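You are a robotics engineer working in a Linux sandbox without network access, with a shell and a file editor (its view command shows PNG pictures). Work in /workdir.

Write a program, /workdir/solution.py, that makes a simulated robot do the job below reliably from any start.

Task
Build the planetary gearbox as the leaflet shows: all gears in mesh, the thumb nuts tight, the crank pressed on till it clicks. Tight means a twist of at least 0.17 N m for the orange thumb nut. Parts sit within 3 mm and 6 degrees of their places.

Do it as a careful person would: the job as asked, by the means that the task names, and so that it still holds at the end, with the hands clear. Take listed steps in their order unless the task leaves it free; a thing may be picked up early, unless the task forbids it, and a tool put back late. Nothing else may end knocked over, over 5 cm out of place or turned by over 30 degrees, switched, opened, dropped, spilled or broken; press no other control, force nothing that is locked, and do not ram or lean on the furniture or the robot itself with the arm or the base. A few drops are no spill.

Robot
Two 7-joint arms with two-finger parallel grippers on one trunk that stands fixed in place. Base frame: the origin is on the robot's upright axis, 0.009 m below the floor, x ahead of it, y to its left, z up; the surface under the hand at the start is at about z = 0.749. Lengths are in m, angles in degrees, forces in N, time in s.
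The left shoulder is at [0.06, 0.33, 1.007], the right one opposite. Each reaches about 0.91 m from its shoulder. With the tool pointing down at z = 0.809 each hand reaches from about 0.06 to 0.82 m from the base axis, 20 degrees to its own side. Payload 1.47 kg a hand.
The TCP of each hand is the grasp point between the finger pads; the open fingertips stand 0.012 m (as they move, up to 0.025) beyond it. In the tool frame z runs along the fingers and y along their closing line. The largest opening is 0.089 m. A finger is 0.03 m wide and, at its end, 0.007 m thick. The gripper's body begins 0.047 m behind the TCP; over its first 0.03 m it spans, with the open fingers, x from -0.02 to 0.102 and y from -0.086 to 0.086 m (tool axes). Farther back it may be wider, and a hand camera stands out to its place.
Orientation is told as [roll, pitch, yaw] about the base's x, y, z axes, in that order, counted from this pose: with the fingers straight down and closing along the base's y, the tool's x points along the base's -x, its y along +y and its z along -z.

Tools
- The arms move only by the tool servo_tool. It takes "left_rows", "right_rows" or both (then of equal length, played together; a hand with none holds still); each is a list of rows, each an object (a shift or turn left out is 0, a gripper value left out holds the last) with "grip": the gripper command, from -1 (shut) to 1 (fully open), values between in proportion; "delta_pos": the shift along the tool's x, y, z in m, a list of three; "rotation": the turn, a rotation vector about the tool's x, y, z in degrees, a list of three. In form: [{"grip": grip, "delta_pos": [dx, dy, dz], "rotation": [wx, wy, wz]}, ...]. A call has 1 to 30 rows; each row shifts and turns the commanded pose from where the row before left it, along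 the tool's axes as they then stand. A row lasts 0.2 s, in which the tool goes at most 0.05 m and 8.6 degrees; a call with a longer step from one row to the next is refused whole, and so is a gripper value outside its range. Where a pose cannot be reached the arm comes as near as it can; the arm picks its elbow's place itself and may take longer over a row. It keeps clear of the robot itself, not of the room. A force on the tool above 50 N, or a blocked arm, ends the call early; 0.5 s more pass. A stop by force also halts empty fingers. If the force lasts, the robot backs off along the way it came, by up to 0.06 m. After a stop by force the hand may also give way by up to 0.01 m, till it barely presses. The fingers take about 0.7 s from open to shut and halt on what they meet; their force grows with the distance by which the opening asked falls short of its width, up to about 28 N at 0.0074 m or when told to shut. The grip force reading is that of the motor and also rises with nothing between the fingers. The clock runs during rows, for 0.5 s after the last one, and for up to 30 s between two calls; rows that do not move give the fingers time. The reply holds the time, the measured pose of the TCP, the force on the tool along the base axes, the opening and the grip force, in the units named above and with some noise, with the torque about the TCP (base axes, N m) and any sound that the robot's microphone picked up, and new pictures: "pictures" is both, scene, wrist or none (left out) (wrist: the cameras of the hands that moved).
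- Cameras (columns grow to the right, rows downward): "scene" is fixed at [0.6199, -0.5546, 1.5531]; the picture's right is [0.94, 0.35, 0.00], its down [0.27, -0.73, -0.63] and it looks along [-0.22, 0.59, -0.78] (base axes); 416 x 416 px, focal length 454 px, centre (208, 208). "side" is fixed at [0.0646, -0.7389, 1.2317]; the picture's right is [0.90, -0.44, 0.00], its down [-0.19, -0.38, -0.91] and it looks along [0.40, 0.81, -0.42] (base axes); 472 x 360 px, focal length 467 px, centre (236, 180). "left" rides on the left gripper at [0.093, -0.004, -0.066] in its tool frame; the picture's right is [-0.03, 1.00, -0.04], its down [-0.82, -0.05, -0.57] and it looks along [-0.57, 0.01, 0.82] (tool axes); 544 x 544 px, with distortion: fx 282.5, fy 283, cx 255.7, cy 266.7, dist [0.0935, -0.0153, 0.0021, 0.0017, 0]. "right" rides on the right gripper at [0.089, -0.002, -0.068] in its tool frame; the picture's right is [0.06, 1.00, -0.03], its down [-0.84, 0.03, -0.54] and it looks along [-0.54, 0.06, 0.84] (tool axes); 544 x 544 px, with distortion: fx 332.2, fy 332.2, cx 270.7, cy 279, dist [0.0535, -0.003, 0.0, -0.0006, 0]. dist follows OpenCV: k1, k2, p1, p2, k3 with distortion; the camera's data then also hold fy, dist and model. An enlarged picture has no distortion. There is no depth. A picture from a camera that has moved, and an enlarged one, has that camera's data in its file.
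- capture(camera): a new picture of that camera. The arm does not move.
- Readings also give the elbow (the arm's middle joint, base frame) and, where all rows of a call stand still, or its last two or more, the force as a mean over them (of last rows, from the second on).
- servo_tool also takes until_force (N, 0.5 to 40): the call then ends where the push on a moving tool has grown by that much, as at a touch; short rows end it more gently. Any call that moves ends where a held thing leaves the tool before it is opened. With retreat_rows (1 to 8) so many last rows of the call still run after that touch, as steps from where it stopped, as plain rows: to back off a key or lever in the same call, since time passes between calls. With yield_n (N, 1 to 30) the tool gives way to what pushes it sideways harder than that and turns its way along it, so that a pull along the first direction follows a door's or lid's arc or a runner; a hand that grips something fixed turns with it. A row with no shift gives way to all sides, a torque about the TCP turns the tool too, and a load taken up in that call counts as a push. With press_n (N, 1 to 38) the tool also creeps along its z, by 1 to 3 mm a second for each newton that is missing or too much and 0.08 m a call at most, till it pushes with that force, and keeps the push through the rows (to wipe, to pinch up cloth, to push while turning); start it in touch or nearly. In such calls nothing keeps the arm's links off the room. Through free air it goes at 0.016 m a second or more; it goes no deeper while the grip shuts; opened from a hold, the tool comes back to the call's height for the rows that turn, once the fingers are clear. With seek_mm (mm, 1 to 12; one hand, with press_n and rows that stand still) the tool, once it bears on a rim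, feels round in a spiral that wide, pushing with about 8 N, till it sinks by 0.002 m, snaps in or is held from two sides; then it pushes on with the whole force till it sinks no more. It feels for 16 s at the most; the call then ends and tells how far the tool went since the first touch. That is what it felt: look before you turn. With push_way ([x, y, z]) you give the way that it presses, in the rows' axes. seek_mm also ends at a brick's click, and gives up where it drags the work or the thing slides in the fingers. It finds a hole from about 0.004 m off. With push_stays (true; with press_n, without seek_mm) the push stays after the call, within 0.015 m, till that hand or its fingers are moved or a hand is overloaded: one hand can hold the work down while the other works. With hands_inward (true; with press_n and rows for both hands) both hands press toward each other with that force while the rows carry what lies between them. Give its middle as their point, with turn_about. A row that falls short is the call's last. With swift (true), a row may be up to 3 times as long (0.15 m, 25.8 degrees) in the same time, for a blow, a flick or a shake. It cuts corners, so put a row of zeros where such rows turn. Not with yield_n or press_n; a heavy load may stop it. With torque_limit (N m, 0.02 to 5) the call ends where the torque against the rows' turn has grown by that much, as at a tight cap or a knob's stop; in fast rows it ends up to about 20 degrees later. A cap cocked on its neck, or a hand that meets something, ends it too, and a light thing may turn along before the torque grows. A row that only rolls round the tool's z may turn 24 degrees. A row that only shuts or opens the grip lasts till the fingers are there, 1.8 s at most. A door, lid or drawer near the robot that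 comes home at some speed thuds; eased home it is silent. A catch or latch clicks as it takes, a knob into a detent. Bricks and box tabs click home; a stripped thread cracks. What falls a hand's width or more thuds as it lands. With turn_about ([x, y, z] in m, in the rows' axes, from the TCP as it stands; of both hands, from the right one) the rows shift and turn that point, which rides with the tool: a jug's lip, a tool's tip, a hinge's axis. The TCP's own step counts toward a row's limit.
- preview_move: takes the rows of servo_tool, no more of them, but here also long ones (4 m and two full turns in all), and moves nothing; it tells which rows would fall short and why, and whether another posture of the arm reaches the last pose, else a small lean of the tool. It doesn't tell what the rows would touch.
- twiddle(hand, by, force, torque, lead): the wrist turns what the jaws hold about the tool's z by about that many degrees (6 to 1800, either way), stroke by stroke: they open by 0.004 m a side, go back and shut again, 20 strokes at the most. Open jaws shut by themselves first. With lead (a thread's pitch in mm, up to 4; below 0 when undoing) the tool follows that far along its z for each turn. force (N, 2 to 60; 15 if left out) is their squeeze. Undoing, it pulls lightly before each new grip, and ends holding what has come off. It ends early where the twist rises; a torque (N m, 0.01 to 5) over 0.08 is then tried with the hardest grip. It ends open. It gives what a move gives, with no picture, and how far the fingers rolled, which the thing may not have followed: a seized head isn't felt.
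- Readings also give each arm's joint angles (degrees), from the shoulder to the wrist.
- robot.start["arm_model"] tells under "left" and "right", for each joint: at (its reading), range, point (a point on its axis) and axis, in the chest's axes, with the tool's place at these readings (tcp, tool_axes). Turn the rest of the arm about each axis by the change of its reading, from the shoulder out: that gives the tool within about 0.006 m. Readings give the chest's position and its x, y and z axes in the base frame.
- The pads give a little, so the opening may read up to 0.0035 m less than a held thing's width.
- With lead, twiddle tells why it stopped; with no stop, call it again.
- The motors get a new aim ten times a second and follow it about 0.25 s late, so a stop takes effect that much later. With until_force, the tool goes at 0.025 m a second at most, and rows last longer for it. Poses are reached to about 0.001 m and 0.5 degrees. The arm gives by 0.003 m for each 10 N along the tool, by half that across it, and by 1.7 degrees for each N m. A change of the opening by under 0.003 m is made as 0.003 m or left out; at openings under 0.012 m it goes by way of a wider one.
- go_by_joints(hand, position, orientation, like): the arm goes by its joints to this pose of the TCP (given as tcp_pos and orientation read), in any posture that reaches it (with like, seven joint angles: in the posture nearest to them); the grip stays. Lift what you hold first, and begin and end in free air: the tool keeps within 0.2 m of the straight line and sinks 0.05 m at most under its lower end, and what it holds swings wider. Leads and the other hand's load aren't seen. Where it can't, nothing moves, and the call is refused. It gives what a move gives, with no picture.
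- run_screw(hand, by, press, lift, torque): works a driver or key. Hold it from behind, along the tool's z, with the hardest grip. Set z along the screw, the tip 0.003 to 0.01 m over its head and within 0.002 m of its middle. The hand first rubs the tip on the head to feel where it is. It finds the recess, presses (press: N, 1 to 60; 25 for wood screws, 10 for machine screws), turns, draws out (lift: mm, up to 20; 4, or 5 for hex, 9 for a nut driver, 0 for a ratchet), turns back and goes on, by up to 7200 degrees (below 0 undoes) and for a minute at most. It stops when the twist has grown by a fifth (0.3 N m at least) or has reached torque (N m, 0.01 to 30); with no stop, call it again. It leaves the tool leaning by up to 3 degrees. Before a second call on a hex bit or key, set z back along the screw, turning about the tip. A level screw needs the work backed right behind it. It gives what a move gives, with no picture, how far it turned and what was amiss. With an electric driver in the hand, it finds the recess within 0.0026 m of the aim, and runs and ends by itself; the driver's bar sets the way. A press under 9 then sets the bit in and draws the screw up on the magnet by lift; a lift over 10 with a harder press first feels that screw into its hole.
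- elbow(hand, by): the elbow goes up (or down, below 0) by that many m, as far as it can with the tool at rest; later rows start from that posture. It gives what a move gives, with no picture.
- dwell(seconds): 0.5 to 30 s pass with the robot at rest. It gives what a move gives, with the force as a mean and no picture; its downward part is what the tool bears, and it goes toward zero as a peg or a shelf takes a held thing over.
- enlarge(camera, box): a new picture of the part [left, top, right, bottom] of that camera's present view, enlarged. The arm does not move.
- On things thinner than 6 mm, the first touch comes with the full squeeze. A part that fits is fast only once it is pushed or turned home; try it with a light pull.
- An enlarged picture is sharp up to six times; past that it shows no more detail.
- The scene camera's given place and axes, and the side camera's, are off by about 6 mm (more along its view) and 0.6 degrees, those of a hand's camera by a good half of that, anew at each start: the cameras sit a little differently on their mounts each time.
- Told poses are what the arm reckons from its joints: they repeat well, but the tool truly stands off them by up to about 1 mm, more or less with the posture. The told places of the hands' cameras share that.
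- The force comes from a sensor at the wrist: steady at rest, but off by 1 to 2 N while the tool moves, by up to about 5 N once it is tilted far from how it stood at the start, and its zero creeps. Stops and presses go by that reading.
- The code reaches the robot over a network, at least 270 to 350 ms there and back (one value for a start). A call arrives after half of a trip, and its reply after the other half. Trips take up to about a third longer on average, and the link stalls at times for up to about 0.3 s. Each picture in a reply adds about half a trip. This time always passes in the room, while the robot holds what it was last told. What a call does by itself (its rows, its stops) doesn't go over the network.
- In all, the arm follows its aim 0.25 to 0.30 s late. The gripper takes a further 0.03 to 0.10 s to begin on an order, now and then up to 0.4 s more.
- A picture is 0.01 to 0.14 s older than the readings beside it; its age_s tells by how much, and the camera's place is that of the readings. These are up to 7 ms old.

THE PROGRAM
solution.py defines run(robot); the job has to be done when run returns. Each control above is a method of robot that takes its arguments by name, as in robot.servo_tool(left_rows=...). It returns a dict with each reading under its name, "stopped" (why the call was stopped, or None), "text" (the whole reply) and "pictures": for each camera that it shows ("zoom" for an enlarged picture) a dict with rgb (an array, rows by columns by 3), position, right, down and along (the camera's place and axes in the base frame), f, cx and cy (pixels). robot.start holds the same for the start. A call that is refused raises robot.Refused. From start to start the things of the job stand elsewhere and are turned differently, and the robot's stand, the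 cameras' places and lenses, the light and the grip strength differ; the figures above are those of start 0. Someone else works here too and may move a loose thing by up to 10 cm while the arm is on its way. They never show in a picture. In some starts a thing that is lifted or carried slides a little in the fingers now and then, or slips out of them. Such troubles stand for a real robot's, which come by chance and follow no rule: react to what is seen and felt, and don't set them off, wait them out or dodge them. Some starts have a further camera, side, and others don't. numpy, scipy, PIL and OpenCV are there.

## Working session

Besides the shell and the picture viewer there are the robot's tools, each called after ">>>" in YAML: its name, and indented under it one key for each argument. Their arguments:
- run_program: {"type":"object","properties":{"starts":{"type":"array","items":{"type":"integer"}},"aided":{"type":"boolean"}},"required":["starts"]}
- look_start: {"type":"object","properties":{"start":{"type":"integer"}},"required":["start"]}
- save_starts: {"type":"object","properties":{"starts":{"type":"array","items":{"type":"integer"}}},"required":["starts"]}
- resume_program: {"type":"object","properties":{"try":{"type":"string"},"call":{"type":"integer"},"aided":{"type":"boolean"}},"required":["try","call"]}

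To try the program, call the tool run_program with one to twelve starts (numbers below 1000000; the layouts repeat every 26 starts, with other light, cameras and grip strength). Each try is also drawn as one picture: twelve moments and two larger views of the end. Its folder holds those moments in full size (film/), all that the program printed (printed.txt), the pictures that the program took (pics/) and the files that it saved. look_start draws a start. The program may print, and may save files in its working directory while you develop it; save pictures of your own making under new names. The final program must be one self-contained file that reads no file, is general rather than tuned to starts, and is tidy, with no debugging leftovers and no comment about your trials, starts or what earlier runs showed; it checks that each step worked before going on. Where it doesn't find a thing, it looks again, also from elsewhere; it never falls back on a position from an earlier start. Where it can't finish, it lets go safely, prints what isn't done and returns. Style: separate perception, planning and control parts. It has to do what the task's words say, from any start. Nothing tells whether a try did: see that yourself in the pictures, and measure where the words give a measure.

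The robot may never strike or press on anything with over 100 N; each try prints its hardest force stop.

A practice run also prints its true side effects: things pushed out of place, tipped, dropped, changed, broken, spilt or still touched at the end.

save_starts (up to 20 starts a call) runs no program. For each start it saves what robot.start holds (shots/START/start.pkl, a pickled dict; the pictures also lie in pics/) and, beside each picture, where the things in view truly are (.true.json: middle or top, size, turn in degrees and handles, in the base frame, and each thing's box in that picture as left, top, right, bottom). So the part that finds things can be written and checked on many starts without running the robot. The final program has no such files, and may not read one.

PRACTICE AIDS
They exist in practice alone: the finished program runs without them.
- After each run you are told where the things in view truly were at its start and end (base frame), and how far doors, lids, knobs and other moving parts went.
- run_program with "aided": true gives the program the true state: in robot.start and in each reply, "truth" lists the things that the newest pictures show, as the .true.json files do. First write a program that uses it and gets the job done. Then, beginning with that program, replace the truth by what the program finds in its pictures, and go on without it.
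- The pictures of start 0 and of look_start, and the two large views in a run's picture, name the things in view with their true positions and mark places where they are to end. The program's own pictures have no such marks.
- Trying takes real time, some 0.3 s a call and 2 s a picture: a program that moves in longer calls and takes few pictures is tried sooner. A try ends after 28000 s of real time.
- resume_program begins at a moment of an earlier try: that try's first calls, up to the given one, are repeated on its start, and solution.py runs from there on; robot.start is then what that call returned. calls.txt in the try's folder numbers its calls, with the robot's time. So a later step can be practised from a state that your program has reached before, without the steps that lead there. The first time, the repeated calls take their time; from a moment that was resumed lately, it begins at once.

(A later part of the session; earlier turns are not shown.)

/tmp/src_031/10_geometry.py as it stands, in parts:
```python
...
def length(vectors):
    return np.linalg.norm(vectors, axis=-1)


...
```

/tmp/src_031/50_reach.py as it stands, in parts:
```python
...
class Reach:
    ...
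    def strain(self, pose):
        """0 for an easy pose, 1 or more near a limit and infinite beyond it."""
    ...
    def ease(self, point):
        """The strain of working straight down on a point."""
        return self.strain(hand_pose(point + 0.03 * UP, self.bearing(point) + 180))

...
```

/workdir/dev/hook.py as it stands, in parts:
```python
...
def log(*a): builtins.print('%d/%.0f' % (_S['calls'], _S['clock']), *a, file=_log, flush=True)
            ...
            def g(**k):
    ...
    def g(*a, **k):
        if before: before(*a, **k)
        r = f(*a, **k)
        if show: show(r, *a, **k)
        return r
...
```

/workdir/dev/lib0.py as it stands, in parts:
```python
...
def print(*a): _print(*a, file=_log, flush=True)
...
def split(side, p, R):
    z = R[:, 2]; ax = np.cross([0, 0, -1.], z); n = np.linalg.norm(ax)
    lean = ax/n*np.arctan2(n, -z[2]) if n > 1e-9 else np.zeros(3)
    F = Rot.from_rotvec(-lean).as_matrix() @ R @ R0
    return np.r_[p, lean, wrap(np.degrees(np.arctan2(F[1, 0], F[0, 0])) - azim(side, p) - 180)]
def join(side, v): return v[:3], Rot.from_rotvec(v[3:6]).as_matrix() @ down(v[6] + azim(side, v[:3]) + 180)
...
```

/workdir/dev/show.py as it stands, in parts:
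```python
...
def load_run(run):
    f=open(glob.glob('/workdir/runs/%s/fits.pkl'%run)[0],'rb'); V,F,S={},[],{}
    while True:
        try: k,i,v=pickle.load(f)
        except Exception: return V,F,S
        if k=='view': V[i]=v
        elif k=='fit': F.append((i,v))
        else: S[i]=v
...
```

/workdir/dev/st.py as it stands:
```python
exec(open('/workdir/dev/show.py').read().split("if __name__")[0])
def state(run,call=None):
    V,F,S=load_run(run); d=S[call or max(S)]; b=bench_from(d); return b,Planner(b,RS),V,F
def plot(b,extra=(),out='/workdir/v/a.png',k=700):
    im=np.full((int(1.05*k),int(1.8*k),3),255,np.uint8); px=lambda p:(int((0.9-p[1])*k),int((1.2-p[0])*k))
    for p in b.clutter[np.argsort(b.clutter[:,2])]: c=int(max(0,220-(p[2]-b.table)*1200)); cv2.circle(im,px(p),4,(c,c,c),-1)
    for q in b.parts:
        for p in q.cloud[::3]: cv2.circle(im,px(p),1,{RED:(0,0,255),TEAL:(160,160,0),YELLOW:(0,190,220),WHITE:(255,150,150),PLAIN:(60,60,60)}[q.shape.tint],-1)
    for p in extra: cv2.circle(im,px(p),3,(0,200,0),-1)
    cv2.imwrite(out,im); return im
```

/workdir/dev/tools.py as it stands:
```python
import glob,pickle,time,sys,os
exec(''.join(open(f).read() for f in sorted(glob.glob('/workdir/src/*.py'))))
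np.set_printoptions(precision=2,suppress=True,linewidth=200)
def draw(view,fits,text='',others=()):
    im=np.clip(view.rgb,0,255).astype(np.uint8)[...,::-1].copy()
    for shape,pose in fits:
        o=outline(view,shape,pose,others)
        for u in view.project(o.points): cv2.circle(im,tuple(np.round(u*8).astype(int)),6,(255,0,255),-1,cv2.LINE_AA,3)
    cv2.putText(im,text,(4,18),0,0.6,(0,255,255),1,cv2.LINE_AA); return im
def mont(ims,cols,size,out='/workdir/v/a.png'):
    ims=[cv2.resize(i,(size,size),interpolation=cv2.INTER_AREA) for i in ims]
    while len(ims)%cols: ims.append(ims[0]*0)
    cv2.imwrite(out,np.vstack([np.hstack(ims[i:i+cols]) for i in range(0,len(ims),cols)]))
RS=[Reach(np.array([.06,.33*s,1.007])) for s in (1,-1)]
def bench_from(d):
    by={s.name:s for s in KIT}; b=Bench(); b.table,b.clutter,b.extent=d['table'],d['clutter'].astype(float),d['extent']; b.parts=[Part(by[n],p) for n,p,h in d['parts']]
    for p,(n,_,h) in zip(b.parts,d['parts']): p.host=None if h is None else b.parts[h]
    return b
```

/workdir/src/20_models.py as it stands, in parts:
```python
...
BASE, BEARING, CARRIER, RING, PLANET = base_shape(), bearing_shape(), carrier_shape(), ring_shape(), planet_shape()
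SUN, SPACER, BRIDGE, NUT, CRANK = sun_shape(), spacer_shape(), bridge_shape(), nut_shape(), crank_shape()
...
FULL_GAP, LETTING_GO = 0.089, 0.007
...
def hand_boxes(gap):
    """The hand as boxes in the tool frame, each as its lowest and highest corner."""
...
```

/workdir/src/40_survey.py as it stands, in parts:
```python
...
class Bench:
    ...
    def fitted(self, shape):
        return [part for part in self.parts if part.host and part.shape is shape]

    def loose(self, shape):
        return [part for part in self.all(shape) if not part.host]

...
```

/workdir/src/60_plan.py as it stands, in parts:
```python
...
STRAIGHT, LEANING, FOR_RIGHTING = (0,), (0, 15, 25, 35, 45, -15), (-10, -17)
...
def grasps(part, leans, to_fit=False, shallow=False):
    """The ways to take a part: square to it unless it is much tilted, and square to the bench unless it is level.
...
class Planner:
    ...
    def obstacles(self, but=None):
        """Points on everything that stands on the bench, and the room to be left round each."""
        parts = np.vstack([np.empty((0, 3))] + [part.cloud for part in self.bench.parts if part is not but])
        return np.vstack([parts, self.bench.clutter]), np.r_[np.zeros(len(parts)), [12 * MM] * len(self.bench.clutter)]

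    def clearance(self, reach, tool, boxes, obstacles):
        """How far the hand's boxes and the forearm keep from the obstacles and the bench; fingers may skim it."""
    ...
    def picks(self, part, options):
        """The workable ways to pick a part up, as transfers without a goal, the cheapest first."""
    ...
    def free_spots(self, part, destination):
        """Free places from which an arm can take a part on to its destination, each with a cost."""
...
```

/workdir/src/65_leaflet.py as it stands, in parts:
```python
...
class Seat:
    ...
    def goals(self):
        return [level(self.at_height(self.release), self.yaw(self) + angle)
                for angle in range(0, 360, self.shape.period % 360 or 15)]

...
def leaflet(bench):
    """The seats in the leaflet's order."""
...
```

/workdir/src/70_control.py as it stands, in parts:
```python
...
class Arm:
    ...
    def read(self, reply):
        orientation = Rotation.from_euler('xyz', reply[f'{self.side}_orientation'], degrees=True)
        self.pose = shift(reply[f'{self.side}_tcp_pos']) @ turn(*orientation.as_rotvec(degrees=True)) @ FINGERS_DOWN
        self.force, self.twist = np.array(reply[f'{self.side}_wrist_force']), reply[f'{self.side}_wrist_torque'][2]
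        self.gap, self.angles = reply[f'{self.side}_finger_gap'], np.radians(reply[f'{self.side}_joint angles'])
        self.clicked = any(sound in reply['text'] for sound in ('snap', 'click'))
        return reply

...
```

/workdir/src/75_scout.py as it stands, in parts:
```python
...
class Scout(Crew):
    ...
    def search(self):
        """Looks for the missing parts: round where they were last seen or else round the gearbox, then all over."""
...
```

```bash
cd /workdir && python3 dev/show.py 034_start4 231-235 250 034_start8 559-562 034_start12 283-287; cat > dev/P <<'E'
#!/usr/bin/env python3
"""P RUN: presses (z/F/gap) and the inspection after"""
import sys,glob,re
for d in sorted(glob.glob('/workdir/runs/%s*'%sys.argv[1]),key=lambda d:int(d.split('start')[1])):
    cur=None
    for l in open(d+'/log.txt'):
        if 'PRESS_HOME' in l:
            m=re.search(r'HOME (\w+)\(\S+ \S+ (\S+) \S+ (t\S+)\).*?(\S+) ?\]',l); cur=['%s@%s %s z%s %s>%s:'%(d.split('start')[1],l.split('/')[0],m[1][:2],m[2],m[3],m[4])]; ins=False; z0=None; fit=''
        elif cur:
            if 'INSPECT' in l: ins=True
            m=re.search(r'servo \w (\d+) .*?\[([^\]]*)\].*F \[([^\]]*)\].*gap(\S+)',l)
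            if m and not ins:
                z=float(m[2].split()[2]); f=float(m[3].split()[2])
                if 'TOUCH' in l: z0=z
                elif z0 and f>2: cur.append('%.1f/%.0f%s'%(z0-z,f,'g'+m[4] if float(m[4])>16.5 else ''))
            m=re.search(r'fit \[\d+, \d+\] \w+ \(\S+ \S+ (\S+) \S+ (\S+)\)',l)
            if m: fit=m[1]+' '+m[2]
            if 'SEATED' in l or 'SETBACK' in l: print(*cur,'=>',fit,'' if 'SEATED' in l else 'XXX'); cur=None
E
chmod +x dev/P; dev/P 034
```

```text
3@119 be z38.9 t0.2>14.3: 0.1/5 0.3/11 2.4/14 3.5/16 5.1/21g17.2 7.9/21 9.9/25 10.0/31 10.6/35 17.7/26 23.8/26 24.2/30 => 14.3 t0.7 
3@174 be z31.0 t0.3>24.6: 0.2/5 2.1/8 3.2/13 5.0/14 7.5/15 7.7/20 => 24.2 t1.4 
3@202 be z24.0 t0.1>24.6: 0.2/4 => 24.8 t0.3 
3@240 be z31.2 t0.1>24.6: 0.2/6 0.7/11 3.0/12 3.8/17 4.6/20 7.3/20 8.2/24 => 24.7 t0.2 
3@484 be z78.2 t0.0>60.1: 0.1/6 2.0/9 2.2/15 4.0/18 7.4/18 10.7/18 15.8/19 18.1/19 18.5/25 => 60.1 t0.5 
3@690 cr z70.9 t0.4>70.1: 0.2/6 0.4/12 0.5/18 0.6/22 1.9/29 => 70.2 t0.2 
4@125 be z38.2 t0.2>14.3: 0.1/6 0.7/11 2.4/14 3.7/18 4.6/23 7.7/22g18.8 9.1/27 9.5/32 9.6/38 10.1/40 16.4/29 23.6/28 24.5/32 => 14.3 t0.6 
4@190 be z30.8 t0.2>24.6: 0.2/5 0.5/12 3.0/13 3.8/18 4.7/22 7.3/22 8.2/25 => 23.7 t1.2 
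4@221 be z31.1 t0.3>24.6: 0.4/8 1.3/12 5.7/14g18.5 5.4/20 => 29.1 t12.3 XXX
4@238 be z29.1 t12.3>24.6: 2.5/3 2.8/8 3.4/14 5.7/21g23.8 => 28.6 t12.1 XXX
4@255 be z28.6 t12.1>24.6: 3.7/7 => 28.6 t11.3 XXX
4@269 be z28.6 t11.3>24.6: 1.0/7 3.2/8 4.3/14 => 27.9 t8.4 XXX
4@284 be z27.9 t8.4>24.6: 0.5/7 2.1/9 2.5/13 => 27.1 t1.2 XXX
4@299 be z27.1 t1.2>24.6: 0.4/6 0.7/10 1.0/15 1.1/22 1.4/26 => 27.0 t1.3 XXX
4@316 be z27.0 t1.3>24.6: 0.2/6 0.4/11 0.6/18 0.8/22 1.0/27 3.5/29 3.8/32 => 23.4 t1.6 
4@346 be z30.9 t0.1>24.6: 0.2/6 0.9/13 2.6/16 4.5/19 4.6/23 6.4/27 => 26.5 t2.8 XXX
4@362 be z26.5 t2.8>24.6: 0.3/5 0.5/10 0.8/13 => 25.9 t2.2 
4@740 be z64.3 t0.1>60.1: 0.0/4 0.2/11 0.3/15 0.4/20 0.5/26 0.5/29 0.6/34 0.3/38 => 59.8 t0.5 
4@944 cr z70.7 t0.2>70.1: 0.3/5 0.5/12 0.6/17 0.7/21 1.5/26 => 69.6 t0.9 
6@138 be z38.2 t0.2>14.3: 0.1/6 0.2/10 2.2/12 2.2/17 2.7/22 4.3/24 6.0/27 10.2/26 13.9/27 17.5/27 21.6/26 24.6/28 24.7/32 => 14.1 t1.2 
6@192 be z23.6 t0.1>24.6: => 23.5 t1.4 
6@216 be z30.6 t0.1>24.6: 0.3/5 2.1/8 2.3/13 3.9/15 6.0/16 7.9/18 8.1/22 => 23.9 t1.8 
6@246 be z31.0 t0.4>24.6: 0.2/5 1.2/9 2.5/12 3.2/16 4.9/20 7.4/20 8.5/23 => 23.6 t1.2 
8@122 be z37.0 t0.2>14.3: 0.1/5 0.3/9 2.3/10 2.9/16 3.9/17 4.6/20 9.6/20 13.0/20 17.3/20 20.6/20 23.9/20 24.4/24 => 14.7 t0.1 
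8@176 be z31.1 t0.2>24.6: 0.2/5 2.1/8 2.4/13 4.3/16 7.2/16 8.0/19 => 23.5 t2.1 
8@208 be z31.2 t0.2>24.6: 0.2/5 1.4/9 2.3/13 2.8/18 4.4/21 6.7/22 7.8/28 => 24.3 t1.8 
8@238 be z24.9 t0.1>24.6: 0.2/4 => 24.3 t0.4 
8@545 be z65.7 t0.2>60.1: 0.2/5 0.3/9 0.4/13 0.5/17 0.6/21 0.5/25 0.4/29 0.4/32 0.2/4 => 60.4 t4.8 XXX
8@564 be z60.4 t4.8>60.1: -0.1/5 => 59.7 t7.3 XXX
8@575 be z59.7 t7.3>60.1: 0.2/4 => 59.6 t8.4 XXX
8@586 be z59.6 t8.4>60.1: 0.1/4 => 60.3 t9.5 XXX
8@597 be z60.3 t9.5>60.1: 0.1/4 => 60.1 t4.6 XXX
8@608 be z60.1 t4.6>60.1: 0.2/5 => 60.1 t8.5 XXX
8@619 be z60.1 t8.5>60.1: 0.1/5 => 59.2 t9.6 XXX
8@630 be z59.2 t9.6>60.1: 0.1/5 => 59.7 t11.6 XXX
8@641 be z59.7 t11.6>60.1: 0.1/4 => 59.4 t10.7 XXX
9@119 be z37.4 t0.1>14.3: 0.1/4 0.2/9 2.0/12 2.7/17 2.8/21 5.0/24 6.9/26 7.0/33 7.7/38 8.1/40 => 30.7 t4.3 XXX
9@140 be z30.7 t4.3>14.3: 0.1/5 1.1/9 1.4/14 1.6/19g16.6 1.8/23 3.4/24g17.8 4.7/27 5.1/31 9.7/30 12.2/35 17.6/32 18.0/35 => 14.4 t0.2 
9@194 be z31.0 t0.1>24.6: 0.2/5 2.0/8 2.3/12 4.0/14 6.2/15 7.8/18 7.9/21 => 23.8 t0.9 
9@223 be z23.8 t0.2>24.6: 0.1/4 => 24.1 t0.4 
9@249 be z30.4 t0.2>24.6: 0.2/6 2.0/10 2.6/14 4.5/18 6.8/18 7.9/20g16.6 => 24.0 t0.2 
9@496 be z63.7 t0.1>60.1: 0.1/4 0.2/8 0.3/12 0.5/16 => 60.2 t0.3 
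9@707 cr z71.8 t0.1>70.1: 0.2/5 0.4/10 0.5/15 0.6/18 1.7/22 => 69.8 t0.0 
10@137 be z38.3 t0.1>14.3: 0.0/5 1.6/8 1.8/13 3.5/15 4.8/18 8.3/18 12.8/18 16.5/18 20.3/18 24.1/19 23.9/24 => 14.3 t0.5 
10@199 be z30.7 t0.2>24.6: 0.1/4 0.3/9 0.6/14 2.3/16 2.4/20 4.3/23 6.1/25 7.4/26 7.7/30 => 23.5 t1.4 
10@230 be z23.2 t0.0>24.6: 0.2/5 => 24.4 t0.9 
10@264 be z31.5 t0.2>24.6: 0.1/5 0.5/10 2.2/12 2.5/18 4.2/21 5.7/23 7.9/24 8.6/27g17.5 => 24.1 t0.4 
11@135 be z38.3 t0.3>14.3: 0.2/7 0.5/11 3.7/12 4.0/19 8.0/19 10.7/20 14.8/20 18.7/20 23.1/20 24.2/23 => 14.7 t2.7 
11@191 be z30.9 t0.3>24.6: 0.3/6 1.9/10 2.9/15 4.7/18 7.4/18 7.8/22 => 24.9 t0.6 
11@220 be z31.3 t0.3>24.6: 0.2/8 2.1/12 2.5/18 3.2/22 5.4/24 7.2/26 8.4/34g16.7 => 24.3 t1.2 
11@250 be z24.8 t0.2>24.6: 0.2/5 => 25.5 t0.5 
12@139 be z38.5 t0.1>14.3: 0.1/5 0.7/9 2.1/11 2.3/17 2.8/20 4.3/23 7.8/22 12.3/22 16.0/22 19.9/22 24.3/22 24.3/26 => 14.6 t0.3 
12@215 be z30.5 t0.0>24.6: 0.1/5 0.3/10 2.6/12 2.8/16 4.0/19 4.8/22 7.4/22 7.9/26 => 23.5 t0.8 
12@246 be z31.0 t0.2>24.6: 0.2/5 2.1/8 2.6/12 4.1/14 6.7/15 7.9/17 7.9/20 => 24.1 t0.8 
12@365 be z28.2 t0.2>24.6: 0.2/5 0.5/10 2.6/11 3.8/13 => 24.8 t1.3 
13@128 be z38.2 t0.1>14.3: 0.1/6 2.6/8 3.8/11 5.8/14 10.2/13 13.6/14 18.0/13 21.3/14 24.3/14 24.4/18 => 15.2 t0.3 
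13@179 be z23.6 t0.2>24.6: 0.1/6 => 23.8 t1.6 
13@203 be z31.4 t0.2>24.6: 0.2/6 1.8/8 2.3/13 4.1/16 7.1/16 8.3/19 8.0/23 => 24.0 t1.3 
13@233 be z31.5 t0.0>24.6: 0.2/5 2.2/8 2.6/12 4.4/14 6.5/15 7.9/18 => 24.6 t0.6 
13@502 be z64.4 t0.2>60.1: 0.1/4 0.2/8 0.3/12 0.3/16 0.4/20 0.5/23 => 60.5 t0.3 
13@730 cr z70.7 t0.2>70.1: 0.1/5 0.3/11 0.5/14 0.4/18 1.6/23 => 69.8 t1.2 
14@120 be z38.1 t0.3>14.3: 0.1/5 1.5/8 2.0/14 3.8/17 7.7/16 9.9/18 13.7/18 17.8/18 22.1/18 24.7/20 24.7/24 => 14.2 t0.9 
14@174 be z30.9 t0.1>24.6: 0.3/4 1.0/11 3.4/12 4.8/15 7.1/15 8.3/18 => 22.8 t3.2 XXX
14@190 be z22.8 t3.2>24.6: => 23.4 t2.1 
14@214 be z31.1 t0.2>24.6: 0.1/6 2.2/9 2.9/14 4.1/16 6.5/17 8.0/18 8.2/22 => 23.6 t0.9 
14@244 be z30.9 t0.3>24.6: 0.2/6 2.1/8 2.3/13 3.9/16 5.2/17 7.6/17 8.0/21 => 24.3 t0.5 
14@478 be z63.7 t0.3>60.1: 0.1/4 0.2/9 0.3/13 0.4/16 0.5/20 0.5/23 0.5/28 0.4/33 0.4/35 0.5/39 0.5/42 => 59.5 t3.5 
14@686 cr z70.4 t0.2>70.1: 0.2/5 0.4/11 1.4/13 => 69.2 t0.6 
15@113 be z38.4 t0.3>14.3: 0.4/5 2.1/8 3.6/12 6.5/13 10.3/13 14.6/13 18.3/13 21.9/13 24.0/17 => 14.9 t0.6 
15@163 be z24.0 t0.2>24.6: 0.2/5 => 24.2 t1.1 
15@187 be z31.4 t0.1>24.6: 0.2/6 1.0/12 2.7/14 3.9/19 4.5/22 4.8/27 7.0/28 8.1/31 => 24.4 t2.1 
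15@222 be z31.0 t0.2>24.6: 0.2/5 2.4/8 2.6/12 4.6/15 7.4/16 8.0/18 8.3/23 => 24.3 t0.7 
15@432 be z77.7 t0.3>60.1: 0.2/4 0.4/10 1.1/14 2.8/18 3.3/22 6.0/25 9.6/25g17.6 13.1/25 17.6/25 19.3/27g18.3 18.8/32 => 59.6 t2.8 
15@691 cr z70.9 t0.1>70.1: 0.2/6 0.4/12 0.7/17 0.9/24 1.8/29 =>  XXX
15@707 cr z70.1 t0.1>70.1: 0.3/5 0.4/12 0.8/19 0.8/24 0.9/31 1.0/37 1.0/42 =>  XXX
15@725 cr z70.1 t0.1>70.1: 0.2/6 0.3/12 0.4/19 0.5/23 0.6/30 0.7/36 0.7/42 =>  XXX
15@743 cr z70.1 t0.1>70.1: 0.1/6 0.3/12 0.6/18 0.7/24 0.8/30 0.8/36 0.9/41 =>  XXX
15@761 cr z70.1 t0.1>70.1: 0.1/6 0.3/12 0.4/18 0.5/22 0.6/30 0.6/36 0.7/41 =>  XXX
15@779 cr z70.1 t0.1>70.1: 0.1/6 0.3/12 0.4/19 0.5/23 0.8/30 0.9/36 0.9/42 =>  XXX
15@797 cr z70.1 t0.1>70.1: 0.1/6 0.3/12 0.4/18 0.5/23 0.5/29 0.6/36 0.6/41 =>  XXX
15@815 cr z70.1 t0.1>70.1: 0.2/6 0.3/13 0.4/19 0.5/24 0.7/30 0.8/36 0.8/42 =>  XXX
15@833 cr z70.1 t0.1>70.1: 0.2/6 0.3/12 0.5/19 0.5/24 0.4/30 0.4/37 0.4/40 =>  XXX
17@119 be z37.7 t0.1>14.3: 0.1/6 0.4/12 2.9/13 4.5/17 6.5/21 7.9/27 10.2/27 10.5/34 17.3/24 24.2/24 24.7/27 => 14.0 t0.4 
17@172 be z31.2 t0.1>24.6: 0.2/6 2.8/8 3.9/12 6.0/14 8.0/16 8.2/21 => 23.6 t1.6 
17@201 be z31.0 t0.2>24.6: 0.3/6 2.2/9 4.5/14 6.9/14 7.9/20 => 23.7 t0.5 
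17@229 be z30.5 t0.3>24.6: 0.3/6 0.8/11 3.1/14 4.2/19 5.6/21g16.8 8.0/18 8.0/24 => 24.2 t1.4 
```

View /workdir/v/a.png

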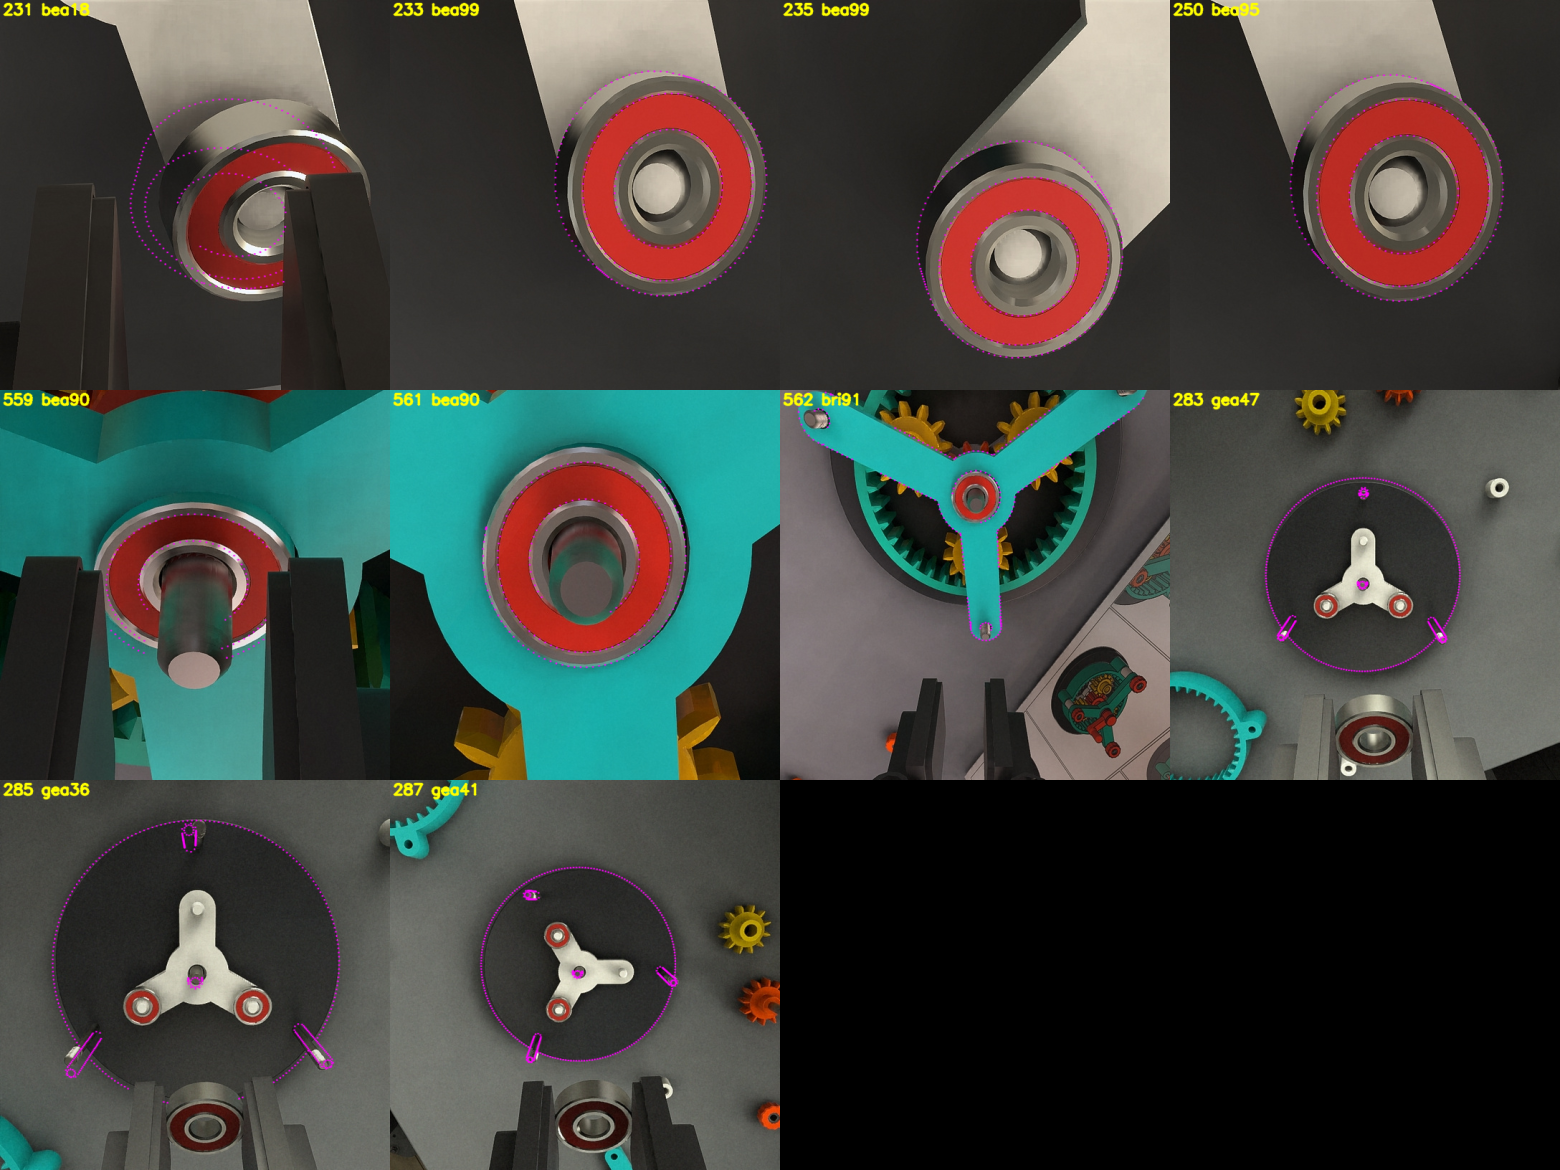

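```bash
cd /workdir && dev/J 034_15 672 706; grep -h "CAL " runs/034*/log.txt | awk '{print $NF}' | sort | tr '\n' ' '; dev/L 034_12 76 94 "fit|CAL"; cat > dev/g5.py <<'E'
exec(open('/workdir/dev/st.py').read())
for run in ('034_start6','034_start11','034_start10'):
    V,F,S=load_run(run); d=S[max(S)]; b=bench_from(d); pl=Planner(b,RS)
    seat=list(itertools.islice(leaflet(b),d['seat']+1))[-1]
    print(run,seat.point,[ (length((p.middle-seat.point)[:2])*1e3).round() for p in b.fitted(PLANET)])
    p=b.loose(SPACER)[0]; g=next(grasps(p,STRAIGHT,True)); ob=pl.obstacles(p)
    for r in RS:
        print(' goal',' '.join('%.1f/%.0f'%(r.strain(x@g.tool),pl.clearance(r,x@g.tool,hand_boxes(g.width+LETTING_GO),ob)*1e3) for x in seat.goals()[::2]))
        for p in b.loose(SPACER): print(' pick',p.middle,len([k for k in pl.picks(p,grasps(p,STRAIGHT,True)) if k.reach is r]),len([k for k in pl.picks(p,grasps(p,LEANING)) if k.reach is r]))
    print(' spots',len(list(pl.free_spots(p,seat.point))),[r.ease(seat.point) for r in RS])
E
python3 dev/g5.py
```

```text
674 r 14 [ 586 -300 56] [ -0 57 -177] J -36 48 44 145 13 -62 -35
677 r 4 [ 561 -302 43] [ -0 56 -177] J -36 50 42 148 10 -67 -34
678 r 16 [ 600 -263 109] [-0 -0 89] J -11 61 47 56 139 -77 -62
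681 r 2 [ 593 -317 69] [ 0 -0 94] J -20 61 47 65 137 -70 -69
685 r 10 [490 -24 137] [ 0 0 93 ] J 14 56 49 62 140 -78 -36
692 r 2 [491 -22 113] [-0 -0 93] J 14 57 49 64 139 -74 -35
693 r 2 [491 -22 113] [-0 -0 93] J 14 57 49 64 139 -74 -35
700 r 4 [491 -22 119] [ 0 0 93] J 14 57 49 64 139 -75 -35
702 r 3 [492 20 169] [ 0 0 93] OOR: row 3 (row 3: joint 6 at its end (1 is at the shoulder); short by 0 m and 0 degrees) J 31 69 51 26 133 -94 -43
703 r 20 [491 20 180] [-0 -0 93] OOR: row 2 (row 2: joint 6 at its end (1 is at the shoulder); short by 0 m and 0 degrees) J 31 69 53 24 132 -95 -43
704 r 20 [491 19 194 ] [-1 -0 94] OOR: row 2 (row 2: joint 6 at its end (1 is at the shoulder); short by 0 m and 1 degrees) J 32 68 51 23 133 -96 -44
705 r 19 [490 19 201] [-1 -0 94] OOR: row 2 (row 2: joint 6 at its end (1 is at the shoulder); short by 0 m and 1 degrees) J 32 67 51 24 133 -96 -44
705 SETBACK an arm stopped on its way up
0.45 0.53 0.59 0.60 0.61 0.64 0.66 0.68 0.68 0.70 0.73 0.73 0.74 0.74 0.76 0.76 0.77 0.80 0.82 0.94 1.24 1.47 1.54 2.04 76 fit bearing (428.8 7.2 4.2 y-4.5 t0.0) d [-0.4 0.8 6.4] dy-0.0 s0.99
78 fit bearing (429.4 7.9 3.5 y0.3 t0.0) d [0.2 1.5 5.6] dy-0.0 s0.99
80 fit bearing (426.7 8.0 3.6 y-10.3 t0.0) d [-2.5 1.6 5.7] dy-0.0 s1.00
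82 fit bearing (430.1 8.2 3.4 y-8.6 t0.0) d [0.9 1.8 5.6] dy-0.0 s0.98
84 fit bearing (431.1 9.6 4.3 y-11.9 t0.0) d [1.9 3.2 6.5] dy0.0 s0.99
86 fit bearing (429.1 9.0 4.9 y-7.9 t0.0) d [-0.1 2.6 7.] dy0.0 s1.00
92 fit bearing (427.8 8.2 3.7 y-9.8 t0.0) d [-1.4 1.8 5.9] dy-0.0 s1.00
94 fit bearing (428.0 8.0 4.1 y-7.5 t0.0) d [-1.2 1.6 6.2] dy-0.0 s0.98
94 CAL 8 [1.3 -3.2 4.7] [-0.3, -0.34, -0.17] [428.8, 7.95, 746.34] scatter 2.04
034_start6 [ 0.61 -0.05  0.78] [np.float64(92.0), np.float64(35.0), np.float64(95.0)]
 goal 0.5/0 inf/0 0.7/0 0.0/0 0.0/0 0.0/1 0.0/0 0.0/0 0.0/0 0.0/0 0.0/0 0.0/1
 pick [ 0.77 -0.14  0.75] 0 3
 goal 0.0/0 0.0/0 0.4/0 inf/0 0.7/0 0.0/1 0.0/0 0.0/0 0.0/0 0.0/0 0.0/0 0.0/1
 pick [ 0.77 -0.14  0.75] 0 41
 spots 65 [np.float64(0.018414837628510646), np.float64(0.0)]
034_start11 [ 0.47 -0.24  0.78] [np.float64(35.0), np.float64(95.0), np.float64(93.0)]
 goal 0.7/0 0.7/1 0.7/0 0.7/0 0.7/0 0.7/0 0.7/0 0.7/1 1.0/0 inf/0 inf/0 0.8/0
 pick [ 0.79 -0.11  0.76] 0 0
 pick [ 0.63 -0.52  0.76] 0 0
 goal inf/0 0.1/1 0.0/0 0.0/0 0.0/0 0.0/0 0.0/0 0.0/1 0.0/0 0.0/0 0.1/0 inf/0
 pick [ 0.79 -0.11  0.76] 0 0
 pick [ 0.63 -0.52  0.76] 0 0
 spots 85 [np.float64(0.7517832047376802), np.float64(0.0)]
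034_start10 [0.65 0.08 0.77] [np.float64(35.0), np.float64(94.0), np.float64(93.0)]Traceback (most recent call last):
  File "/workdir/dev/g5.py", line 6, in <module>
    p=b.loose(SPACER)[0]; g=next(grasps(p,STRAIGHT,True)); ob=pl.obstacles(p)
                            ~~~~^^^^^^^^^^^^^^^^^^^^^^^^^
StopIteration
```

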